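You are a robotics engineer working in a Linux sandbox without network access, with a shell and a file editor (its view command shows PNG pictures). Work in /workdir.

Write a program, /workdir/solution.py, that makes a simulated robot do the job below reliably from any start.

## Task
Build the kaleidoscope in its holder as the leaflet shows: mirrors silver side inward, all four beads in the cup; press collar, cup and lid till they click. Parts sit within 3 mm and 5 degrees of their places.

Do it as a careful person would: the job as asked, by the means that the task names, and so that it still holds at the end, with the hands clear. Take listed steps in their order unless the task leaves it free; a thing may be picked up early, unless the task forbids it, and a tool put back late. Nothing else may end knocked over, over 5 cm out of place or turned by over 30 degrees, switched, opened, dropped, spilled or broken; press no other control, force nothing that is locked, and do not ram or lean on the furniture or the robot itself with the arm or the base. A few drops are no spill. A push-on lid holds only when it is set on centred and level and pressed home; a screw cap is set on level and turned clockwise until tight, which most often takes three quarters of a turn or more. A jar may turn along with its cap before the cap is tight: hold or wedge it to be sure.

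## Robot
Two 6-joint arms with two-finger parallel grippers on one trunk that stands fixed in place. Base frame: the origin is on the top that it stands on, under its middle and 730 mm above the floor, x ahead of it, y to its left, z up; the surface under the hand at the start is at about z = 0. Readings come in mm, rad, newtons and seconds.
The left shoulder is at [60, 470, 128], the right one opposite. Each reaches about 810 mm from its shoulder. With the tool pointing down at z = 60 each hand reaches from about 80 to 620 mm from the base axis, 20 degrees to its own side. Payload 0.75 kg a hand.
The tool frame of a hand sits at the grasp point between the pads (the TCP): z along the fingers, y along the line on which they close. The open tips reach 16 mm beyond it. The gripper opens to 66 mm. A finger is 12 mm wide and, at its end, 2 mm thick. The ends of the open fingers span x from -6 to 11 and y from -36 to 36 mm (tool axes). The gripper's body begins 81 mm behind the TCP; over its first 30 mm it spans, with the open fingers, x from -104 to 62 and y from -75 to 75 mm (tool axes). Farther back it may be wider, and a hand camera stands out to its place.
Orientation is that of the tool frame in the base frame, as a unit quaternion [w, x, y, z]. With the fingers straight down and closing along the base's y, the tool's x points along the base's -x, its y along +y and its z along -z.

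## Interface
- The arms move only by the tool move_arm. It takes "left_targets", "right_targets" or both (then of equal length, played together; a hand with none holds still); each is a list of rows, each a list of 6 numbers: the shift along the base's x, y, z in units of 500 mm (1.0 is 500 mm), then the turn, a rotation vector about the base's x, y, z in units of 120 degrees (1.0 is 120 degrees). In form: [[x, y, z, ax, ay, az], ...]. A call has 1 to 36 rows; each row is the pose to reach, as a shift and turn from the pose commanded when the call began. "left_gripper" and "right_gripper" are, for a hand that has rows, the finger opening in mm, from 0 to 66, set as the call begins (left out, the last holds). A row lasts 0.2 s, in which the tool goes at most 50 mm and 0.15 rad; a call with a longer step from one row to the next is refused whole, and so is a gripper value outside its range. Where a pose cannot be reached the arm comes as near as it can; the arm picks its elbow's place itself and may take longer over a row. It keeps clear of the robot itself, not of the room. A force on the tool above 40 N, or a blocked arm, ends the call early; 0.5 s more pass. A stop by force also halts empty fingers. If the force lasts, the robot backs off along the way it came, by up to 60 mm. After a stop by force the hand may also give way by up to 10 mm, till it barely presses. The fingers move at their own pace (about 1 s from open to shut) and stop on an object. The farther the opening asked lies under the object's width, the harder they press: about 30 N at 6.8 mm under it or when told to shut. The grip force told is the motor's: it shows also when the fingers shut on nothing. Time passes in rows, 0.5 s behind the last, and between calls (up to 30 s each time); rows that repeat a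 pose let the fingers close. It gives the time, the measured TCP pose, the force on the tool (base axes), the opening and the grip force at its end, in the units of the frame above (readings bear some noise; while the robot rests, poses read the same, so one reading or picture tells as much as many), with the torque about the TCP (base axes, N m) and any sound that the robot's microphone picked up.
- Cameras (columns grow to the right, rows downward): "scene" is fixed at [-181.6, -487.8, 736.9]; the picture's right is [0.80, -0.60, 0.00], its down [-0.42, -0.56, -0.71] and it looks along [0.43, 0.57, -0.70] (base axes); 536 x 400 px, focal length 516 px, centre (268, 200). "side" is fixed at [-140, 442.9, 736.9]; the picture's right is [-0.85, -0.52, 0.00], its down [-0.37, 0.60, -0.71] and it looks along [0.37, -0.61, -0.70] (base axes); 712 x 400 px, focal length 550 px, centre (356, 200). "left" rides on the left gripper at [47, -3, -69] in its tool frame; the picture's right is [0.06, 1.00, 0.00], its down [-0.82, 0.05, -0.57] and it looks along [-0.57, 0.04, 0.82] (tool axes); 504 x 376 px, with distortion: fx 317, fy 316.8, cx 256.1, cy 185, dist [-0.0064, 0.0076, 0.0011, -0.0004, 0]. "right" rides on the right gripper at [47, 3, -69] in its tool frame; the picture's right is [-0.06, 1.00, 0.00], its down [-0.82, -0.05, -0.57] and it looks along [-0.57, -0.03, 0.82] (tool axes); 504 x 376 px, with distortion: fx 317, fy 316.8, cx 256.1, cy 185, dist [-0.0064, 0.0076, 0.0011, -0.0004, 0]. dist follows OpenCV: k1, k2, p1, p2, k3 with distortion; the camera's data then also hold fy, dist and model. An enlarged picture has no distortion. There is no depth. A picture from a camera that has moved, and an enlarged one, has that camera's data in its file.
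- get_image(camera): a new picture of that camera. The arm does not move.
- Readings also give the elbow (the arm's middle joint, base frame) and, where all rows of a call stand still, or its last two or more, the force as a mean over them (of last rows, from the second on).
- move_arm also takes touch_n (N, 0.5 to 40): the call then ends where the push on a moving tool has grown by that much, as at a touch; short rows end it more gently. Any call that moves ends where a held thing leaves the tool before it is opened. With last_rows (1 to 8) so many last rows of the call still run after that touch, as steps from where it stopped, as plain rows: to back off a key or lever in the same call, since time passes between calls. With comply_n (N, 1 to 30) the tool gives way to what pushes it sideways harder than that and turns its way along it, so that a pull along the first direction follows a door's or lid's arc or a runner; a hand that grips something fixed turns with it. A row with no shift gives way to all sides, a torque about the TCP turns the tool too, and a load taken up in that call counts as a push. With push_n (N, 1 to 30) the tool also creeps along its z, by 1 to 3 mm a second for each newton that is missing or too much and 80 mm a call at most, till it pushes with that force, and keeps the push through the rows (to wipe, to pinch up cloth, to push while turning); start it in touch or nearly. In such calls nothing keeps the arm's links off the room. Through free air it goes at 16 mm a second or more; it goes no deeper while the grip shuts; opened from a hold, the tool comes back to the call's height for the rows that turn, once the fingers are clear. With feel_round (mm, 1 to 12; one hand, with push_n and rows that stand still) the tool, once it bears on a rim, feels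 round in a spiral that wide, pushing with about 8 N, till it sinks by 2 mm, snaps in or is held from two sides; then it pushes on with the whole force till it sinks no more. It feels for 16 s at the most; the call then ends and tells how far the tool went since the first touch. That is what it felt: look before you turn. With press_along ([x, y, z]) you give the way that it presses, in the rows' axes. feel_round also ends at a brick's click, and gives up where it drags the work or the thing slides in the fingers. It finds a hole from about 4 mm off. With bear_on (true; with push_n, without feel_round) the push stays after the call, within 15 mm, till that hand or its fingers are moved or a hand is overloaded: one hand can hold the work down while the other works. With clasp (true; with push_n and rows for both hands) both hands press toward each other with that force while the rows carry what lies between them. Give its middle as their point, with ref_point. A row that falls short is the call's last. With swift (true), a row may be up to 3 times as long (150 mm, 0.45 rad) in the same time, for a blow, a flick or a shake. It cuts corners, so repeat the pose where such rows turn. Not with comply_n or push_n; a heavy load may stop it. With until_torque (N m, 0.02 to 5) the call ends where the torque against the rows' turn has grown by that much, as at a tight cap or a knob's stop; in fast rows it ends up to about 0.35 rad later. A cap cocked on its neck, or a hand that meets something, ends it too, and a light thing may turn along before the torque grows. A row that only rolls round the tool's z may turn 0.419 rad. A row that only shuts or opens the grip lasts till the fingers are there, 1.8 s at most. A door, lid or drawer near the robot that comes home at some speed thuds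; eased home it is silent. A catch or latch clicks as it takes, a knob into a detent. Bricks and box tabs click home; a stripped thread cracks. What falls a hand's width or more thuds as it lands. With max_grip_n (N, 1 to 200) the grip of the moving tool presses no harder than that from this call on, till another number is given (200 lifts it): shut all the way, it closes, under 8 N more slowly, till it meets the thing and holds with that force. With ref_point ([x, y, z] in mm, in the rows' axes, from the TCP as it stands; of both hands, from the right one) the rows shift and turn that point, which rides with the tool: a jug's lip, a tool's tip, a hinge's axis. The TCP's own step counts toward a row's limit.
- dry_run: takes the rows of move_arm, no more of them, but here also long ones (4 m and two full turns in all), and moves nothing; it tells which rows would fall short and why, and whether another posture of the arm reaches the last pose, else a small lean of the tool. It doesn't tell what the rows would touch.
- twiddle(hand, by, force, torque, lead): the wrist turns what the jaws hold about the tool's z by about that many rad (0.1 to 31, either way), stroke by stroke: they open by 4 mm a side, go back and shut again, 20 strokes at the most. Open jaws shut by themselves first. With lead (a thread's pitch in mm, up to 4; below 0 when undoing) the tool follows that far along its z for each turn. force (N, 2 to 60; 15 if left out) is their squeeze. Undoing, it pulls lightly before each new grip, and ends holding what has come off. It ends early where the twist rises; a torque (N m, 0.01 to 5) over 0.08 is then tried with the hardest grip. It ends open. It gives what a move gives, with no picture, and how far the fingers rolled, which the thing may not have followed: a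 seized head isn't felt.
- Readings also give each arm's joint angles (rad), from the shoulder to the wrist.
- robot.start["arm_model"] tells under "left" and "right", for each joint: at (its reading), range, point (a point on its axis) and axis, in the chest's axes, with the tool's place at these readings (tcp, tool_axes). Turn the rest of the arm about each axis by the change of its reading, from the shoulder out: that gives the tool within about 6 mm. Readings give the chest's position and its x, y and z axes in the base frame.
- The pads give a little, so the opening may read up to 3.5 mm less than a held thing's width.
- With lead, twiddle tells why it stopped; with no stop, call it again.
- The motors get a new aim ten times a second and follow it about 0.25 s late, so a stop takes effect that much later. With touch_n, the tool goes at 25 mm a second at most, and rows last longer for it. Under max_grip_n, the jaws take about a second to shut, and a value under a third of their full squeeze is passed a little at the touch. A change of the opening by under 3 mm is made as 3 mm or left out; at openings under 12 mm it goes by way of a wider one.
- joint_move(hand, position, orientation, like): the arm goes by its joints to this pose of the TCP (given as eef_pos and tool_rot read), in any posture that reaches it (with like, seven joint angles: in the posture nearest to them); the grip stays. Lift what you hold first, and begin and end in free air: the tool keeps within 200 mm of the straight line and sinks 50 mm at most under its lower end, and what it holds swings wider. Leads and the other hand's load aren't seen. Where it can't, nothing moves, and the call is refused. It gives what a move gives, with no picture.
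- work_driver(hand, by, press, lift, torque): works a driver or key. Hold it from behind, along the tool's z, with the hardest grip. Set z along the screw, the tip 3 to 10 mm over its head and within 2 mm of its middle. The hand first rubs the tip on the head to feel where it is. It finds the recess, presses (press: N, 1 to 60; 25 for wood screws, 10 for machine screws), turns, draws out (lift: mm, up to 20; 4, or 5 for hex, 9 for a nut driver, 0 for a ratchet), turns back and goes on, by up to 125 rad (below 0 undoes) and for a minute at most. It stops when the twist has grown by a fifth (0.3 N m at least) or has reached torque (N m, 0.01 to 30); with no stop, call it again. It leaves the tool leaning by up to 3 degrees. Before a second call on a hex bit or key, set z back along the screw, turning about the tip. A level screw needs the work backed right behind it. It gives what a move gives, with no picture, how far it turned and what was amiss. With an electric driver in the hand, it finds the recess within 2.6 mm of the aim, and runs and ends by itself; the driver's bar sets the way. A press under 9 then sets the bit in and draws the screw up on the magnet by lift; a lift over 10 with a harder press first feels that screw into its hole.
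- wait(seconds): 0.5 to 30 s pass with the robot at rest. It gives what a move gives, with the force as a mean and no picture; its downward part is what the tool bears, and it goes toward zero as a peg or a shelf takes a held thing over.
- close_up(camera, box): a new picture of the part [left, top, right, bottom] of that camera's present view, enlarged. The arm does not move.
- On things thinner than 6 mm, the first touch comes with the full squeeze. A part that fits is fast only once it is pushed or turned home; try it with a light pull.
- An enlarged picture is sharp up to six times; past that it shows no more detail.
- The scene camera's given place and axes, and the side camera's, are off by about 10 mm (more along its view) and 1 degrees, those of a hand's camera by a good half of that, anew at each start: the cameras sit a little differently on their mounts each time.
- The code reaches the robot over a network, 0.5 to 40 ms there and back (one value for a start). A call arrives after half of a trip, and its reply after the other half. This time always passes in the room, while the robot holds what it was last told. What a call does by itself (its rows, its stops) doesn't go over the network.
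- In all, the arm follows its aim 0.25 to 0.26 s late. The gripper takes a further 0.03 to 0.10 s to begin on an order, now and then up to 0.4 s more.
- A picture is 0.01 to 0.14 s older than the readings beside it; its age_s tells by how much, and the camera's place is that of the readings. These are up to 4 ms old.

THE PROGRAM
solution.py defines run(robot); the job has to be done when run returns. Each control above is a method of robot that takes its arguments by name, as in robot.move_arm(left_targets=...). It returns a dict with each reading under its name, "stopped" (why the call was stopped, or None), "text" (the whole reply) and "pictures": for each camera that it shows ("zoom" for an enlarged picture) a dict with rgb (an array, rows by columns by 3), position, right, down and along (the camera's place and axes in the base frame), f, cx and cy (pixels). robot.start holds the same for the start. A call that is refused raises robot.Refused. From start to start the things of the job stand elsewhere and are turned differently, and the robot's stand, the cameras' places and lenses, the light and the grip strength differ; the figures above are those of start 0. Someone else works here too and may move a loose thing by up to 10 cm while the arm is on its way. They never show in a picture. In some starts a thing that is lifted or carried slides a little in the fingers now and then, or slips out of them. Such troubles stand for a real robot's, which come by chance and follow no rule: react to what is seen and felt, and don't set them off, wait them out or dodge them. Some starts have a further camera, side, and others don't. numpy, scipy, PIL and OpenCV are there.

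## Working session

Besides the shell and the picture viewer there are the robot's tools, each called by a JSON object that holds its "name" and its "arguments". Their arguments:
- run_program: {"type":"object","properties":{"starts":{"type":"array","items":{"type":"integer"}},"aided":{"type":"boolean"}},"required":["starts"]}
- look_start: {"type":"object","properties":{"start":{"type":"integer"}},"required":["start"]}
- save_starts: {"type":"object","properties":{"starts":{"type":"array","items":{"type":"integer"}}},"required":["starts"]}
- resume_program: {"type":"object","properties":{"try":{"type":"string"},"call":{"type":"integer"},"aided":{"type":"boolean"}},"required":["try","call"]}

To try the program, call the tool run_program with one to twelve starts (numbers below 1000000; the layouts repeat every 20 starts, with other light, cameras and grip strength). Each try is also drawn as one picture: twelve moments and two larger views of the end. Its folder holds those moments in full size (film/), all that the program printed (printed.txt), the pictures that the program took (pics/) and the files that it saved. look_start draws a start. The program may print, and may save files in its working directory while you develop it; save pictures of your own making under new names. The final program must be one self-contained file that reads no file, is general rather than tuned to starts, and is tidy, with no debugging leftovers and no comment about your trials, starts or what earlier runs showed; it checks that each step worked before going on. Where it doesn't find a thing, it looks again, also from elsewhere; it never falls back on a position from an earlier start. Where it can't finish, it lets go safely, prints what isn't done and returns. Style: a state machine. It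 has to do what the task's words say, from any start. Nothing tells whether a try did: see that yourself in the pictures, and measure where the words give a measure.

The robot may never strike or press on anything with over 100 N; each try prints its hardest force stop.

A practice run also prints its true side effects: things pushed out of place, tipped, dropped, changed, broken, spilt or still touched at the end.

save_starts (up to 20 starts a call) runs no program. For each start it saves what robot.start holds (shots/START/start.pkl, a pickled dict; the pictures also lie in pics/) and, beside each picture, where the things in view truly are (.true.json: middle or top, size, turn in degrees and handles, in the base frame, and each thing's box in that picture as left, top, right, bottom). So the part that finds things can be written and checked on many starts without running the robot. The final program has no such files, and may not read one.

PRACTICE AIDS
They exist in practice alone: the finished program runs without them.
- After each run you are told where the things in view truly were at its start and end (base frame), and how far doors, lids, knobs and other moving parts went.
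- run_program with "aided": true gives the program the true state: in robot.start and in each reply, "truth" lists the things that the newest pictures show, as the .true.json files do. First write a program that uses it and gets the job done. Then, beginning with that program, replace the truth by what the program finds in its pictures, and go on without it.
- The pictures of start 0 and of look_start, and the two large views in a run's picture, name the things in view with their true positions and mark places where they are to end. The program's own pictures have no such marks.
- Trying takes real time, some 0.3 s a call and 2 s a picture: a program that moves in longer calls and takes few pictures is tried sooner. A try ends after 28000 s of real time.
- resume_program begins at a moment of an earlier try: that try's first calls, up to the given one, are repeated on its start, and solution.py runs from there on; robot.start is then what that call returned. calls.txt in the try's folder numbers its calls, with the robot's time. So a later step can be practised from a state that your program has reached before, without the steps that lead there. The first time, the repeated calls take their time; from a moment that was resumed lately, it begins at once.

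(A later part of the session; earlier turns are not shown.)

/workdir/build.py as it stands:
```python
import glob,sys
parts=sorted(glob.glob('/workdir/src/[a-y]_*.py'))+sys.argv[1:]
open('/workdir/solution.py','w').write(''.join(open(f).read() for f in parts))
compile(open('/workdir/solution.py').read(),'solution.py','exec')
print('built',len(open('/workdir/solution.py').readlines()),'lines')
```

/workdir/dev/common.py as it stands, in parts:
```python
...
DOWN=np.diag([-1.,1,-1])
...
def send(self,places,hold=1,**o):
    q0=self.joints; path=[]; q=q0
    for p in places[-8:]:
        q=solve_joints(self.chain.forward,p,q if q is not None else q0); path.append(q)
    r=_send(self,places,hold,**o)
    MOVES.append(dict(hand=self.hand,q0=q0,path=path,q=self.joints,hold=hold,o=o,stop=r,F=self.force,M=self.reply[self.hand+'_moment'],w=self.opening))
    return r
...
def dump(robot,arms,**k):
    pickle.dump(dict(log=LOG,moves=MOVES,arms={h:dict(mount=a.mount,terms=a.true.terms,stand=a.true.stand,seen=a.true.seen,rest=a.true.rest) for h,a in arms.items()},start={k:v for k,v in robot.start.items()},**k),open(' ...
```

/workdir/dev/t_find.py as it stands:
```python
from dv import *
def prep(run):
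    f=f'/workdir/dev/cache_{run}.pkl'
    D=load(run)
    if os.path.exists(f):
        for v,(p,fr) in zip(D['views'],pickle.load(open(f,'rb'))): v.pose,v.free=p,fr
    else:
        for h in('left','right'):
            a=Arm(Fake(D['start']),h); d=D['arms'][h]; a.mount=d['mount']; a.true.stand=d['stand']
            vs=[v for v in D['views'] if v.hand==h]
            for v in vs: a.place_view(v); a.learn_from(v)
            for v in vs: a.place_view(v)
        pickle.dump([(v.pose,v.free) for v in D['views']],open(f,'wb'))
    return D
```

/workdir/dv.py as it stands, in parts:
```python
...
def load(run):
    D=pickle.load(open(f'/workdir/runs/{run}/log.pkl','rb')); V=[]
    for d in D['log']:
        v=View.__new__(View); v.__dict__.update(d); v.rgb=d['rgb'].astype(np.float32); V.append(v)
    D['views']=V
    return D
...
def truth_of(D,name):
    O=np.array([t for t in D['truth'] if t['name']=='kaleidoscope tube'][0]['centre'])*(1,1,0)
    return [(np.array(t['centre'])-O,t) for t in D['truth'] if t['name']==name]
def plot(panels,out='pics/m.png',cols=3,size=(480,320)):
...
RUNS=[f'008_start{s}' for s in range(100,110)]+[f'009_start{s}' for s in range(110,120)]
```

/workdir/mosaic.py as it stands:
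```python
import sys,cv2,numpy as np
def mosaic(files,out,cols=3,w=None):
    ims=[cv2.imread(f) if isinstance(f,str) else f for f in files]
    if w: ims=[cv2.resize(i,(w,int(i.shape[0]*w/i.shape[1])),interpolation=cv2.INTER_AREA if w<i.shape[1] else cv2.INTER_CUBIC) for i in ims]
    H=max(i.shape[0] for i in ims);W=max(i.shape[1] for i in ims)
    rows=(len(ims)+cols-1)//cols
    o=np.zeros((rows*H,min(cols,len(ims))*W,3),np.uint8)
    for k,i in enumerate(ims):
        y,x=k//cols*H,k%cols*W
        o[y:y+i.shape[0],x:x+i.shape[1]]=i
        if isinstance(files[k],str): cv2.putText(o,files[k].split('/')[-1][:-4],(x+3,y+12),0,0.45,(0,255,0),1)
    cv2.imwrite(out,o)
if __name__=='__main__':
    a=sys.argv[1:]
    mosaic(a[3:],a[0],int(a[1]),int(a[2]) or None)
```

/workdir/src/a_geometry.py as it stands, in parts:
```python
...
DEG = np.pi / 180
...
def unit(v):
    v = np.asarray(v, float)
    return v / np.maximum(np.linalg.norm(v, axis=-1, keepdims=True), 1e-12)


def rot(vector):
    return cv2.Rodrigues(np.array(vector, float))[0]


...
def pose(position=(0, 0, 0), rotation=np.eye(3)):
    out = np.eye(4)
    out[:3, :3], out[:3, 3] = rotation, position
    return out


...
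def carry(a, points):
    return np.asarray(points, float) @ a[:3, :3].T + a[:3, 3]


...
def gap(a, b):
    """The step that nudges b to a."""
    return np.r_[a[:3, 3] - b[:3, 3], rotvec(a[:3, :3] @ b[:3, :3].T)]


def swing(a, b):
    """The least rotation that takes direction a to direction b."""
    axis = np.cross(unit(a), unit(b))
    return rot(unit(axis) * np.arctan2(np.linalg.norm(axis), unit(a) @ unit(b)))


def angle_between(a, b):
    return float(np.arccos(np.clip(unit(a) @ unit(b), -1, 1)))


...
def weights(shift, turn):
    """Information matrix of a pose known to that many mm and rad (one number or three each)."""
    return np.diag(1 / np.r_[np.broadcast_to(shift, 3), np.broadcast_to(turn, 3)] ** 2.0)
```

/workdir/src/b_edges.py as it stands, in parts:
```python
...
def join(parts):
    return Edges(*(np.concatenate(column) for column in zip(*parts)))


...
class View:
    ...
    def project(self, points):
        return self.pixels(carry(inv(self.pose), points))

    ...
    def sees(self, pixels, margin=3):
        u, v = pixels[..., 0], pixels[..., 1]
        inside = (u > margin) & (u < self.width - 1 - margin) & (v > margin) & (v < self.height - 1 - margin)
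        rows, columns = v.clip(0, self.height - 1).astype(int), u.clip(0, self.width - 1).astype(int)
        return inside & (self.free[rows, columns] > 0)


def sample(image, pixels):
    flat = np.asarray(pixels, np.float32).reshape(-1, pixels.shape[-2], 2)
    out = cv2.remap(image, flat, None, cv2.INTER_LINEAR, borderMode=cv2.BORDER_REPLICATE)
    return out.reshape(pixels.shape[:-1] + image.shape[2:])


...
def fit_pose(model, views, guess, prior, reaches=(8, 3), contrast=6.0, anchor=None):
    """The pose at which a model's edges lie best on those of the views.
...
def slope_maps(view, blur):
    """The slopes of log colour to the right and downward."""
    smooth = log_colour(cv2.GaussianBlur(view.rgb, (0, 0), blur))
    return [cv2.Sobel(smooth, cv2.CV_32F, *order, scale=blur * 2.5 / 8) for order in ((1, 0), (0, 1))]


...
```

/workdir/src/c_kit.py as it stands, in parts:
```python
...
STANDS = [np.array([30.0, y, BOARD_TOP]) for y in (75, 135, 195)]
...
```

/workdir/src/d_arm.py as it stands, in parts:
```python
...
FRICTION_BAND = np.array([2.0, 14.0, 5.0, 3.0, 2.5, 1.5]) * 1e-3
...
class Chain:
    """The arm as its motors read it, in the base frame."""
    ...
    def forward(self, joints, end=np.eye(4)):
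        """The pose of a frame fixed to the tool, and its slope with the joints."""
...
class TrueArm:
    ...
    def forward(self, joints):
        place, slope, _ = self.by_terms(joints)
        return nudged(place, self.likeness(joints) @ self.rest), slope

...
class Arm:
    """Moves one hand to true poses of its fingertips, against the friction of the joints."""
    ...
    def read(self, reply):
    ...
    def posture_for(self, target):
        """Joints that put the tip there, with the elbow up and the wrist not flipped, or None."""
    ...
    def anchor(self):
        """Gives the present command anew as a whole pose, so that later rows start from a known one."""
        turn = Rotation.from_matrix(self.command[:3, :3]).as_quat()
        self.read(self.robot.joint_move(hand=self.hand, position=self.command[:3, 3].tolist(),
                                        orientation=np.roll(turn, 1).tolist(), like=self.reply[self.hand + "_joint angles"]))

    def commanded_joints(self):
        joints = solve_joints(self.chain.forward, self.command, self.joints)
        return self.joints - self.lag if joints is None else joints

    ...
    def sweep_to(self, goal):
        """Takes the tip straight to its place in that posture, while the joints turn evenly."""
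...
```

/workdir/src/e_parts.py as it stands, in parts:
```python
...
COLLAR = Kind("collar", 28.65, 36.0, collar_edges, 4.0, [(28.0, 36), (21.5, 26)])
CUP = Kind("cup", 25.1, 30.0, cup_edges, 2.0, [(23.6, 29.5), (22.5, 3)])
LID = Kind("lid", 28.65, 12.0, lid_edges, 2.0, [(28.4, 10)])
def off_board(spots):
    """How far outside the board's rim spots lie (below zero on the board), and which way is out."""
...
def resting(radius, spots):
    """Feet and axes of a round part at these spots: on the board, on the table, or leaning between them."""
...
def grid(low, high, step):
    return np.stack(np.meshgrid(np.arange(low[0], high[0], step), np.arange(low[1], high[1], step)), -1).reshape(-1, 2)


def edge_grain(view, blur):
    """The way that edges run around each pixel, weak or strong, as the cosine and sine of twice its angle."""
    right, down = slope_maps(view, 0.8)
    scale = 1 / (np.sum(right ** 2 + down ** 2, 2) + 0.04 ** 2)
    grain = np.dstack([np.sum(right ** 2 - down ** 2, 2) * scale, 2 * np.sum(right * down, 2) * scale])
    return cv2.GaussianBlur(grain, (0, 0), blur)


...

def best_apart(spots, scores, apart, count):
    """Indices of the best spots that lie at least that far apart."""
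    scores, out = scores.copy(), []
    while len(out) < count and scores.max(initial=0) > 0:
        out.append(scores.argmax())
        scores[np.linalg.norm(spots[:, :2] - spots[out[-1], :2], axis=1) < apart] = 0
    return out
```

```bash
cd /workdir; python3 - <<'E'
s=open('/workdir/src/e_parts.py').read()
a=s.index('def edge_grain'); b=s.index('def best_apart')
s=s[:a]+'''def edge_grain(view):
    """The way that edges run around each pixel, weak or strong, as the cosine and sine of twice its angle."""
    right, down = slope_maps(view, 0.9)
    scale = 1 / (np.sum(right ** 2 + down ** 2, 2) + 0.015 ** 2)
    grain = np.dstack([np.sum(right ** 2 - down ** 2, 2) * scale, 2 * np.sum(right * down, 2) * scale])
    return cv2.GaussianBlur(grain, (0, 0), max(1.2, 400 * view.f / 317 / view.pose[2, 3]))


def ring_scores(kind, views, feet, axes, count=18):
    """How well the views show the part's rings, all the way round, at each of these places."""
    first = unit(np.cross(axes, X))
    angles = np.arange(count)[:, None] * 2 * np.pi / count
    out = np.cos(angles) * first[:, None] + np.sin(angles) * np.cross(axes, first)[:, None]
    total, seen = np.zeros((2, len(feet), len(kind.rings), count))
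    for view in views:
        near = np.linalg.norm(view.project(feet) - (view.cx, view.cy), axis=1) < 0.7 * view.width
        if not near.any():
            continue
        grain = edge_grain(view)
        for k, (radius, z) in enumerate(kind.rings):
            pixels = view.project((feet + z * axes)[near, None] + radius * out[near])
            u, v = np.moveaxis(unit(np.roll(pixels, 1, 1) - np.roll(pixels, -1, 1)), -1, 0)
            found, shown = sample(grain, pixels), view.sees(pixels)
            total[near, k] += (found[..., 0] * (v * v - u * u) - found[..., 1] * 2 * u * v) * shown
            seen[near, k] += shown
    scores = np.sort((total / (seen + 0.5)).reshape(len(feet), -1), 1)
    return scores[:, scores.shape[1] // 9:scores.shape[1] * 2 // 3].mean(1)


'''+s[b:]
open('/workdir/src/e_parts.py','w').write(s)
E
cat > /tmp/t.py <<'E'
exec(open('dev/t_find.py').read())
for run in RUNS:
    D=prep(run); V=D['views']; t0=time.time(); s=run[-3:]; taken=[(np.zeros(3),36)]
    for kind,name in((COLLAR,'tube collar'),(LID,'frosted lid'),(CUP,'bead cup')):
        feet,axes=resting(kind.radius,grid((-220,-340),(160,340),3.0))
        sc=ring_scores(kind,V,feet,axes); c,t=truth_of(D,name)[0]
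        for p,r in taken: sc[np.linalg.norm(feet[:,:2]-p[:2],axis=1)<r+kind.radius-6]=0
        b=best_apart(feet,sc,25,2); mid=feet+axes*kind.height/2; s+=' |'
        for k in b:
            G=pose(feet[k],swing(Z,axes[k])); f=fit_pose(kind.edges,V,G,weights((4,4,1.5),(4*DEG,4*DEG,.1*DEG)),(4,2),kind.contrast)
            s+=f' {sc[k]:.2f} {f.share:.2f}@{np.linalg.norm(carry(f.pose,Z*kind.height/2)-c):3.0f}'
            if k==b[0]: s+=f' t{angle_between(f.pose[:3,2],Z)/DEG-t["tilt"]:+.0f};'
        taken.append((feet[b[0]],kind.radius))
    print(s,round(time.time()-t0,1))
E
python3 - < /tmp/t.py
```

```text
100 | 0.67 0.80@  1 t+2; 0.46 0.31@224 | 0.63 0.75@  1 t+0; 0.39 0.41@119 | 0.65 0.92@  1 t+0; 0.21 0.39@246 3.7
101 | 0.73 0.79@  1 t+1; 0.41 0.28@327 | 0.80 0.72@  1 t+1; 0.34 0.40@106 | 0.55 0.86@  1 t+0; 0.21 0.35@293 3.4
102 | 0.57 0.73@  1 t+1; 0.37 0.25@425 | 0.88 0.73@  1 t+2; 0.24 0.43@263 | 0.38 0.64@  1 t+1; 0.23 0.30@184 3.4
103 | 0.71 0.73@  1 t+0; 0.20 0.20@294 | 0.69 0.54@  3 t+7; 0.26 0.44@182 | 0.42 0.78@  1 t+0; 0.20 0.33@298 3.2
104 | 0.66 0.77@  1 t+1; 0.29 0.31@369 | 0.75 0.72@  1 t+0; 0.30 0.39@188 | 0.38 0.79@  1 t-1; 0.18 0.33@159 3.3
105 | 0.63 0.78@  1 t+2; 0.26 0.23@438 | 0.67 0.71@  1 t+3; 0.25 0.36@392 | 0.34 0.70@  1 t-1; 0.23 0.32@239 3.4
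106 | 0.78 0.83@  1 t+0; 0.30 0.21@353 | 0.87 0.73@  1 t+1; 0.23 0.42@246 | 0.26 0.65@  1 t-0; 0.19 0.37@158 3.2
107 | 0.77 0.77@  1 t+1; 0.35 0.33@213 | 0.49 0.70@  1 t-1; 0.33 0.39@138 | 0.51 0.80@  1 t+0; 0.22 0.40@261 3.4
108 | 0.76 0.80@  1 t+1; 0.34 0.30@325 | 0.69 0.69@  1 t+3; 0.31 0.47@114 | 0.54 0.89@  1 t+0; 0.20 0.41@292 3.2
109 | 0.61 0.79@  1 t+2; 0.24 0.18@319 | 0.56 0.55@  2 t-17; 0.28 0.35@180 | 0.34 0.66@  2 t-1; 0.18 0.37@307 3.5
110 | 0.75 0.80@  0 t+1; 0.39 0.27@184 | 0.65 0.56@  2 t+1; 0.33 0.38@140 | 0.62 0.88@  1 t+0; 0.18 0.36@219 3.6
111 | 0.79 0.73@  1 t+2; 0.25 0.33@529 | 0.65 0.73@  1 t-1; 0.31 0.30@402 | 0.35 0.66@  1 t-1; 0.24 0.39@402 3.2
112 | 0.76 0.80@  1 t+1; 0.38 0.31@315 | 0.66 0.73@  1 t+4; 0.33 0.46@ 94 | 0.60 0.91@  1 t+0; 0.25 0.38@270 3.2
113 | 0.71 0.74@  1 t+2; 0.38 0.28@322 | 0.88 0.59@  1 t+1; 0.31 0.38@ 94 | 0.52 0.82@  1 t+0; 0.18 0.40@292 3.1
114 | 0.62 0.74@  2 t+2; 0.49 0.31@311 | 0.89 0.70@  1 t+2; 0.38 0.40@ 82 | 0.61 0.87@  1 t+0; 0.23 0.35@260 3.2
115 | 0.77 0.75@  1 t+2; 0.24 0.31@589 | 0.63 0.74@  1 t-2; 0.29 0.39@330 | 0.44 0.84@  1 t+0; 0.24 0.41@182 3.2
116 | 0.77 0.81@  1 t+1; 0.22 0.30@242 | 0.61 0.73@  1 t-1; 0.25 0.35@367 | 0.36 0.72@  1 t-0; 0.19 0.33@293 3.4
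117 | 0.80 0.73@  1 t+2; 0.30 0.21@387 | 0.78 0.60@  1 t+1; 0.28 0.41@219 | 0.28 0.62@  1 t-1; 0.21 0.28@125 3.2
118 | 0.75 0.79@  1 t+1; 0.37 0.31@259 | 0.72 0.75@  1 t+3; 0.39 0.41@111 | 0.61 0.83@  1 t+0; 0.20 0.36@222 3.2
119 | 0.75 0.76@  1 t+2; 0.19 0.21@431 | 0.60 0.71@  2 t+2; 0.26 0.35@428 | 0.23 0.64@  1 t-1; 0.18 0.29@134 3.2
```

```bash
cd /workdir; cat > /tmp/t.py <<'E'
exec(open('dev/t_find.py').read())
pts=[];W=[]
for run in RUNS:
    D=prep(run)
    for h in('left','right'):
        V=[v for v in D['views'] if v.hand==h]
        def chroma(v,P,blur=2):
            px=v.project(np.array(P)[None]); L=np.log(sample(cv2.GaussianBlur(v.rgb,(0,0),blur),px)[0]+4)
            return (L[:,[0,2]]-L[:,[1]])[v.sees(px[0])]
        g=grid((-150,-260),(111,261),10.); o=off_board(g)[0]; g=g[(o>10)&(o<31)]
        w=np.median(np.concatenate([chroma(v,np.c_[g,0*g[:,0]]) for v in V]),0); W.append(w)
        g=grid((-110,50),(0,220),20.)
        def add(P,k):
            for v in V:
                for c in chroma(v,P): pts.append((*(c-w),k))
        add([c for c,t in truth_of(D,'faceted bead')],0)
        add([[-60,100,12],[-60,200,12]],1); add([STANDS[1]+(-5,0,20),[0,31,38]],2); add([[-20,-130,12]],5)
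        c=truth_of(D,'tube collar')[0][0]; add([c+(27,0,17),c+(0,-27,17)],3)
pts=np.array(pts); W=np.array(W); print(W.mean(0),W.std(0))
plot([('R/G vs B/G',pts[:,0],pts[:,1],pts[:,2])],size=(1000,800))
E
python3 - < /tmp/t.py
```

```text
[ 0.1  -0.15] [0.03 0.03]
```

View /workdir/pics/m.png

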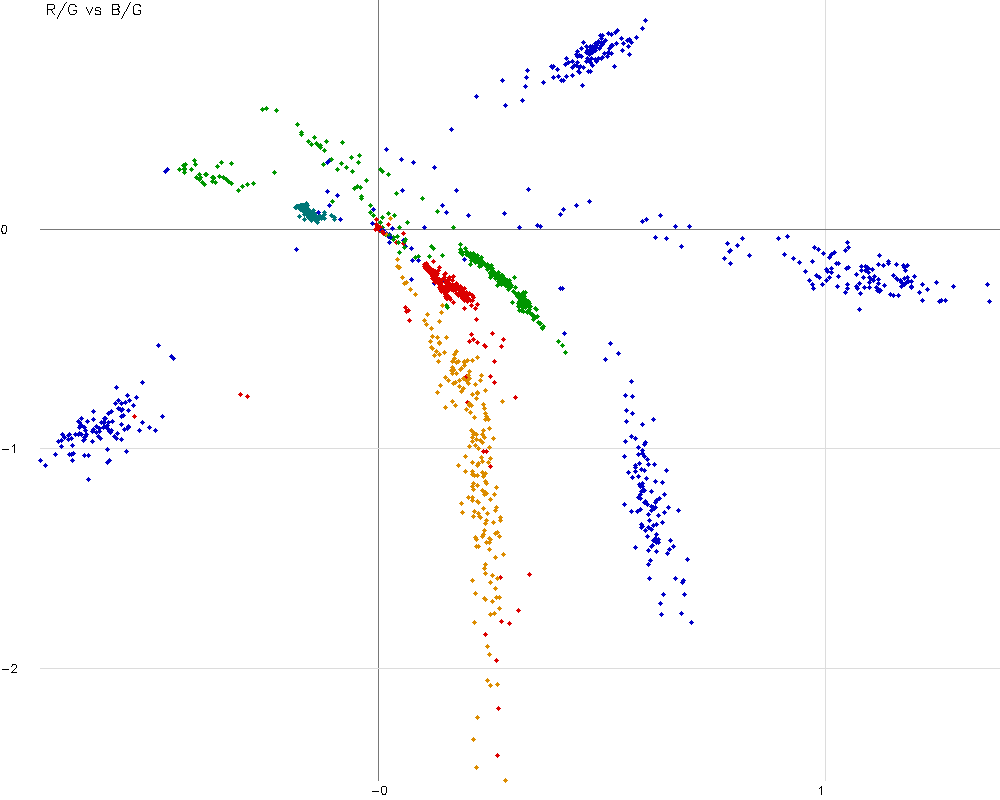

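```bash
cd /workdir; cat > dev/z4.py <<'E'
def run(robot):
    a=Arm(robot,'left'); b=Arm(robot,'right'); b.sweep_to(b.posture_for(pose((270,-390,230),DOWN)))
    a.sweep_to(a.posture_for(pose((195,40,200),rot(Z*-90*DEG)@DOWN))); a.anchor()
    rng=np.random.default_rng(0); c0=a.commanded_joints(); out=[]
    for j in(0,4,2,3,1):
        for var,(back,n,hold) in enumerate([(20,1,1),(20,4,1),(40,2,3)]):
            for k in range(10):
                c=c0.copy(); c[j]+=rng.uniform(-5,5)*1e-3; e=np.eye(6)[j]*(back+2*FRICTION_BAND[j]*1e3)*1e-3; q0=a.joints
                a.send([a.chain.forward(c-e*s)[0] for s in np.r_[1,1,np.linspace(1,0,n+1)[1:]]],hold)
                out.append((j,var,c,a.joints,q0,np.array(a.reply['left_eef_pos'])))
        c0=c
    pickle.dump((out,c0),open('log.pkl','wb'))
E
python3 build.py dev/common.py dev/z4.py
```

```text
built 880 lines
```

{"name": "run_program", "arguments": {"starts": [101,102]}}

```text
start 101: the program ran to its end; ended at 268 s after 153 calls; force stops 0; side effects: none; picture: runs/010_start101/film.png
truly, at the start (base frame, mm): mirror strip middle [213.0, 235.0, 63.0], turned -90.0 degrees; mirror strip middle [213.0, 175.0, 63.0], turned -90.0 degrees; mirror strip middle [213.0, 115.0, 63.0], turned -90.0 degrees; faceted bead middle [109.0, 92.0, 20.0], turned -43.0 degrees; faceted bead middle [299.0, 20.0, 8.0], turned -112.0 degrees; faceted bead middle [160.0, -142.0, 20.0], turned 132.0 degrees; faceted bead middle [99.0, -62.0, 20.0], turned 87.0 degrees; tube collar middle [97.0, 249.0, 30.0], turned 144.0 degrees; bead cup middle [208.0, -55.0, 27.0], turned 90.0 degrees; frosted lid middle [227.0, -155.0, 18.0], turned 28.0 degrees; kaleidoscope leaflet middle [443.0, 43.0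, 133.0], turned -96.0 degrees; kaleidoscope tube middle [183.0, 40.0, 58.0], turned -90.0 degrees; kit board middle [163.0, 40.0, 19.0], turned -90.0 degrees; yellow painted t-shirt middle [396.0, 409.0, 32.0], its own corners (two of the hem, then the upper outer ends) [[317.0, 405.0, 1.0], [389.0, 413.0, 1.0], [445.0, 311.0, 1.0], [341.0, 486.0, 1.0]], the middle of its top edge [480.0, 387.0, 5.0], 20% lying open; teal painting smock middle [399.0, -317.0, 24.0], its own corners (two of the hem, then the upper outer ends) [[412.0, -221.0, 5.0], [487.0, -403.0, 3.0], [423.0, -360.0, 8.0], [344.0, -323.0, 3.0]], the middle of its top edge [465.0, -293.0, 1.0], 20% lying open
truly, at the end (base frame, mm): mirror strip middle [213.0, 235.0, 63.0], turned -90.0 degrees; mirror strip middle [213.0, 175.0, 63.0], turned -90.0 degrees; mirror strip middle [213.0, 115.0, 63.0], turned -90.0 degrees; faceted bead middle [109.0, 92.0, 20.0], turned -43.0 degrees; faceted bead middle [299.0, 20.0, 8.0], turned -112.0 degrees; faceted bead middle [160.0, -142.0, 20.0], turned 132.0 degrees; faceted bead middle [99.0, -62.0, 20.0], turned 87.0 degrees; tube collar middle [97.0, 249.0, 30.0], turned 144.0 degrees; bead cup middle [208.0, -55.0, 27.0], turned 90.0 degrees; frosted lid middle [227.0, -155.0, 18.0], turned 28.0 degrees; kaleidoscope tube middle [183.0, 40.0, 58.0], turned -90.0 degrees; kit board middle [163.0, 40.0, 19.0], turned -90.0 degrees; kaleidoscope leaflet middle [443.0, 43.0, 133.0], turned -96.0 degrees; teal painting smock middle [399.0, -317.0, 24.0], its own corners (two of the hem, then the upper outer ends) [[412.0, -221.0, 5.0], [487.0, -403.0, 3.0], [423.0, -360.0, 8.0], [344.0, -323.0, 3.0]], the middle of its top edge [465.0, -293.0, 1.0], 20%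 lying open

start 102: the program ran to its end; ended at 267 s after 153 calls; force stops 0; side effects: none; picture: runs/010_start102/film.png
truly, at the start (base frame, mm): mirror strip middle [213.0, 235.0, 63.0], turned -90.0 degrees; mirror strip middle [213.0, 175.0, 63.0], turned -90.0 degrees; mirror strip middle [213.0, 115.0, 63.0], turned -90.0 degrees; faceted bead middle [136.0, -55.0, 20.0], turned -2.0 degrees; faceted bead middle [211.0, -53.0, 20.0], turned -63.0 degrees; faceted bead middle [260.0, -159.0, 20.0], turned 56.0 degrees; faceted bead middle [249.0, 12.0, 20.0], turned 96.0 degrees; tube collar middle [151.0, 279.0, 28.0], turned -137.0 degrees; bead cup middle [78.0, 181.0, 27.0], turned 43.0 degrees; frosted lid middle [208.0, -143.0, 18.0], turned 90.0 degrees; teal painting smock middle [399.0, -317.0, 24.0], its own corners (two of the hem, then the upper outer ends) [[412.0, -221.0, 5.0], [487.0, -403.0, 3.0], [423.0, -360.0, 8.0], [344.0, -323.0, 3.0]], the middle of its top edge [465.0, -293.0, 1.0], 20% lying open; yellow painted t-shirt middle [396.0, 409.0, 32.0], its own corners (two of the hem, then the upper outer ends) [[317.0, 405.0, 1.0], [389.0, 413.0, 1.0], [445.0, 311.0, 1.0], [341.0, 486.0, 1.0]], the middle of its top edge [480.0, 387.0, 5.0], 20% lying open; kaleidoscope leaflet middle [434.0, 50.0, 133.0], turned -101.0 degrees; kaleidoscope tube middle [183.0, 40.0, 58.0], turned -90.0 degrees
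truly, at the end (base frame, mm): mirror strip middle [213.0, 235.0, 63.0], turned -90.0 degrees; mirror strip middle [213.0, 175.0, 63.0], turned -90.0 degrees; mirror strip middle [213.0, 115.0, 63.0], turned -90.0 degrees; faceted bead middle [136.0, -55.0, 20.0], turned -2.0 degrees; faceted bead middle [211.0, -53.0, 20.0], turned -63.0 degrees; faceted bead middle [260.0, -159.0, 20.0], turned 56.0 degrees; faceted bead middle [249.0, 12.0, 20.0], turned 96.0 degrees; tube collar middle [151.0, 279.0, 28.0], turned -137.0 degrees; bead cup middle [78.0, 181.0, 27.0], turned 43.0 degrees; frosted lid middle [208.0, -143.0, 18.0], turned 90.0 degrees; kaleidoscope tube middle [183.0, 40.0, 58.0], turned -90.0 degrees; kit board middle [163.0, 40.0, 19.0], turned -90.0 degrees; kaleidoscope leaflet middle [434.0, 50.0, 133.0], turned -101.0 degrees; teal painting smock middle [399.0, -317.0, 24.0], its own corners (two of the hem, then the upper outer ends) [[412.0, -221.0, 5.0], [487.0, -403.0, 3.0], [423.0, -360.0, 8.0], [344.0, -323.0, 3.0]], the middle of its top edge [465.0, -293.0, 1.0], 20% lying open; yellow painted t-shirt middle [396.0, 409.0, 32.0], its own corners (two of the hem, then the upper outer ends) [[317.0, 405.0, 1.0], [389.0, 413.0, 1.0], [445.0, 311.0, 1.0], [341.0, 486.0, 1.0]], the middle of its top edge [480.0, 387.0, 5.0], 20% lying open
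```

```bash
cd /workdir; python3 - <<'E'
from dv import *
P=[]
for r in('010_start101','010_start102'):
    out,_=pickle.load(open(f'runs/{r}/log.pkl','rb'))
    for j in(0,4,2,3,1):
        o=[x for x in out if x[0]==j]; C=np.array([x[2] for x in o])*1e3; Q=np.array([x[3] for x in o])*1e3; Q0=np.array([x[4] for x in o])*1e3; var=np.array([x[1] for x in o])
        print(r,j,' '.join(f'{(Q-C)[var==v,j].mean():.1f}±{(Q-C)[var==v,j].std():.1f}' for v in range(3)),'others',(Q-Q0)[1:].std(0))
        P.append((f'{r} j{j}',C[:,j]-C[:,j].mean(),Q[:,j]-C[:,j].mean(),var))
plot(P,cols=5,size=(380,300))
E
```

```text
010_start101 0 -1.6±1.8 -3.0±2.0 -2.4±1.2 others [5.67 0.3  0.87 1.94 1.91 1.64]
010_start101 4 -4.3±2.6 -5.4±3.7 -4.5±2.6 others [0.37 0.38 0.88 1.82 5.9  0.36]
010_start101 2 0.8±3.6 1.9±3.0 1.1±3.7 others [0.28 0.22 4.91 1.89 2.79 0.64]
010_start101 3 -2.5±1.8 -3.7±1.9 -3.0±1.7 others [0.33 0.29 1.12 5.63 2.1  1.44]
010_start101 1 3.3±1.9 5.6±1.7 4.4±2.0 others [0.37 4.68 1.6  1.51 1.93 0.  ]
010_start102 0 -1.3±1.8 -2.9±2.0 -2.8±1.4 others [5.73 0.45 1.35 1.31 3.38 1.86]
010_start102 4 -5.2±2.0 -4.4±2.9 -5.6±2.8 others [0.4  0.26 1.21 1.11 5.63 0.18]
010_start102 2 1.1±4.3 -0.3±3.7 -0.5±3.6 others [0.4  0.52 5.77 0.95 3.16 0.72]
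010_start102 3 -3.1±0.8 -4.4±1.1 -3.5±2.2 others [0.41 0.28 0.82 5.13 3.78 1.61]
010_start102 1 4.0±2.2 4.9±2.3 5.3±2.2 others [0.96 4.96 1.05 1.34 2.63 1.18]
```

View /workdir/pics/m.png

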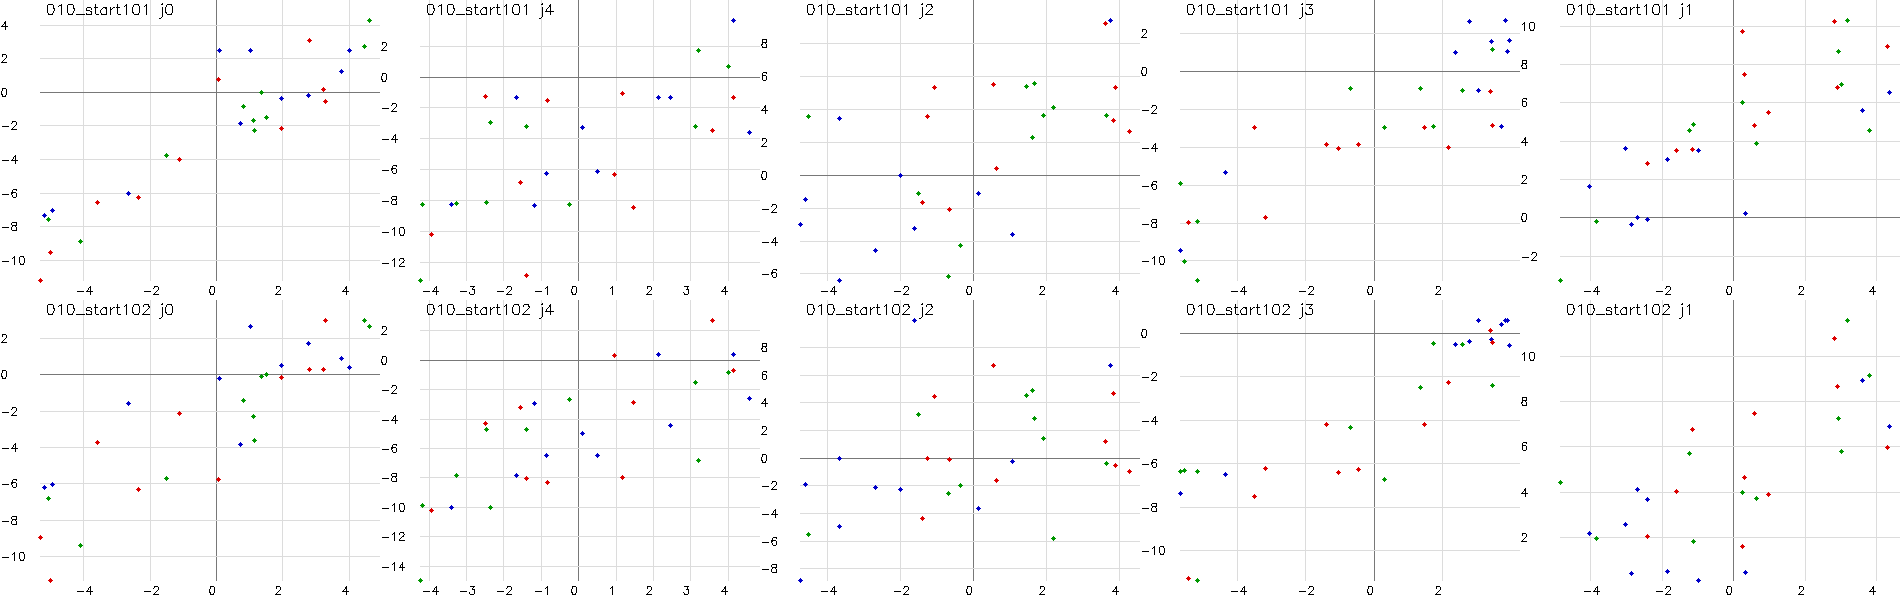

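```bash
cd /workdir; sed -n 5,7p runs/010_start101/calls.txt | cut -c1-600; python3 - <<'E'
from dv import *
P=[]
for r,s in(('010_start101',101),('010_start102',102)):
    out,_=pickle.load(open(f'runs/{r}/log.pkl','rb')); ch=Chain(pickle.load(open(f'runs/008_start{s}/log.pkl','rb'))['start'],'left')
    G=np.array([gap(ch.forward(x[3])[0],ch.forward(x[2])[0]) for x in out]); G[:,3:]*=1e3; j=np.array([x[0] for x in out])
    for k in range(6): P.append((f'{s} cart {k}',np.arange(len(G)),G[:,k],j))
    print(np.array([G[30*b:30*b+30].std(0) for b in range(5)]))
plot(P,cols=6,size=(320,280))
E
```

```text
5 10.9 s move_arm
6 12.3 s move_arm
7 13.6 s move_arm
[[0.72 0.41 1.29 3.25 1.88 1.41]
 [0.34 0.6  0.49 3.05 1.65 0.33]
 [0.28 0.41 1.06 2.43 1.38 0.79]
 [0.38 0.33 0.37 1.69 1.93 1.93]
 [0.19 0.33 0.83 2.45 1.25 0.37]]
[[0.62 0.55 0.54 2.36 1.87 1.45]
 [0.36 0.58 0.38 2.78 1.2  0.6 ]
 [0.23 0.43 1.17 2.42 0.97 1.06]
 [0.35 0.42 0.31 2.12 1.82 1.7 ]
 [0.37 0.51 0.99 3.45 1.5  1.36]]
```

View /workdir/pics/m.png

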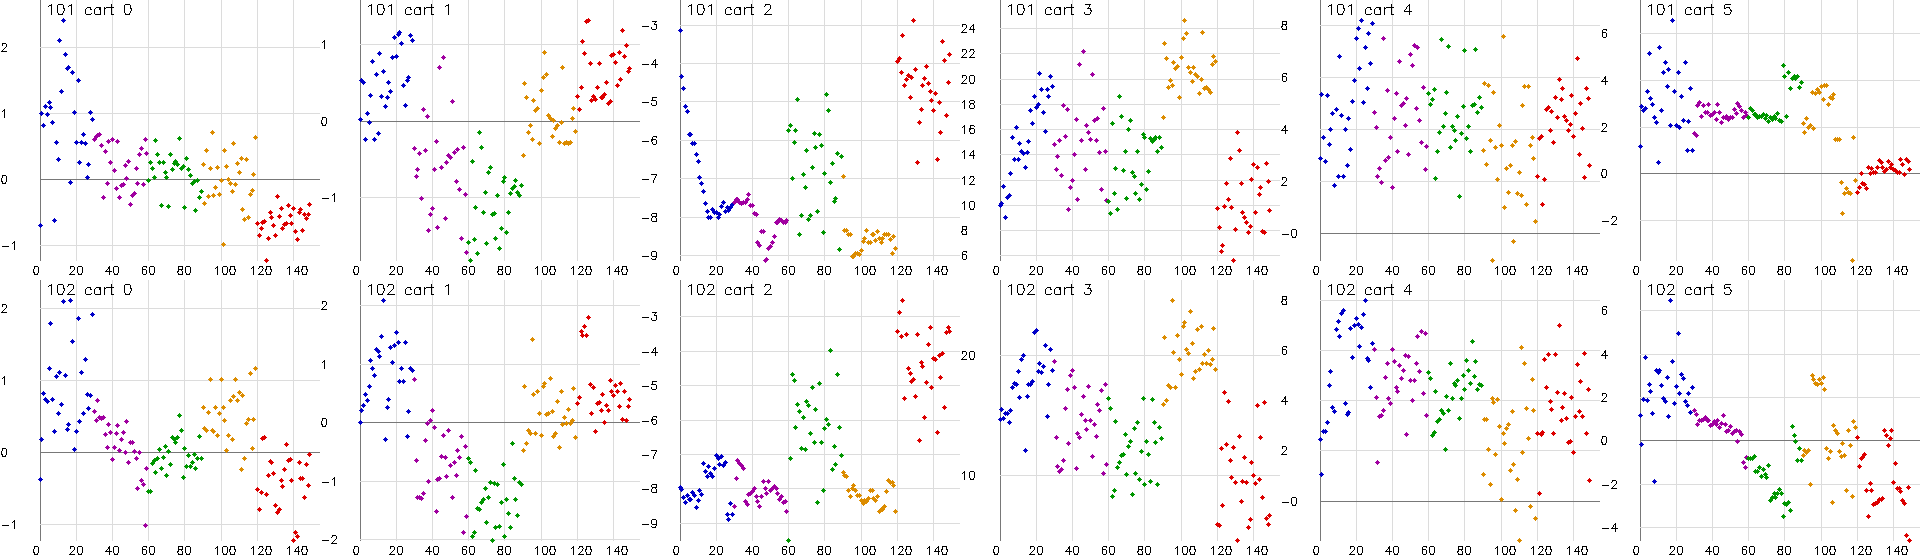

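```bash
cd /workdir; python3 - <<'E'
from dv import *
T=[];E=[];L=[]
for run in RUNS:
    D=pickle.load(open(f'/workdir/runs/{run}/log.pkl','rb'))
    for h in('left','right'):
        ch=Chain(D['start'],h)
        for m in [m for m in D['moves'] if m['hand']==h][1:]:
            if m['stop'] or any(p is None for p in m['path']): continue
            pl,J=ch.forward(m['q']); T.append(J[:3].T@m['F']/1000+J[3:].T@np.array(m['M'])); E.append(m['q']-m['path'][-1]); L.append(J[2]/300)
T,E,L=map(np.array,(T,E,L))
for j in range(6):
    A=np.c_[E[:,j],np.ones(len(E)),L[:,j]*(j in(1,2,4))]; c=np.linalg.lstsq(A,T[:,j],rcond=None)[0]
    print(j,c,'res',(T[:,j]-A@c).std().round(3),'sd',T[:,j].std().round(3),'corr',np.corrcoef(E[:,j],T[:,j])[0,1].round(2))
plot([(f'j{j}',E[:,j]*1e3,T[:,j]) for j in range(6)])
E
```

```text
0 [29.13  0.03  0.  ] res 0.284 sd 0.299 corr 0.3
1 [19.52  0.04 -0.27] res 0.525 sd 0.571 corr 0.38
2 [165.07  -4.77  -4.2 ] res 1.088 sd 1.776 corr 0.75
3 [44.85 -0.02  0.  ] res 0.173 sd 0.236 corr 0.68
4 [-36.52   0.84  -6.  ] res 0.974 sd 1.17 corr 0.21
5 [-0.11  0.    0.  ] res 0.025 sd 0.025 corr -0.02
```

```bash
cd /workdir; ls runs/009_start118/film | head -20; python3 - <<'E'
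from dv import *
ims=[]
for s,c in((3,'side'),(5,'scene'),(8,'side'),(12,'scene')):
    f=f'shots/{s}/pics/000_{c}.png'
    if os.path.exists(f): ims.append(cv2.imread(f))
fs=sorted(glob.glob('runs/009_start118/film/*'))
ims+=[cv2.imread(f) for f in fs[2:10:2]]
ims=[(255*(i/255.)**0.55).astype(np.uint8) for i in ims]
mosaic(ims[:6],'pics/m.png',3,640)
E
```

```text
00_0s.png
01_7s.png
02_10s.png
03_10s.png
04_16s.png
05_22s.png
06_29s.png
07_34s.png
08_40s.png
09_40s.png
10_46s.png
11_51s.png
```

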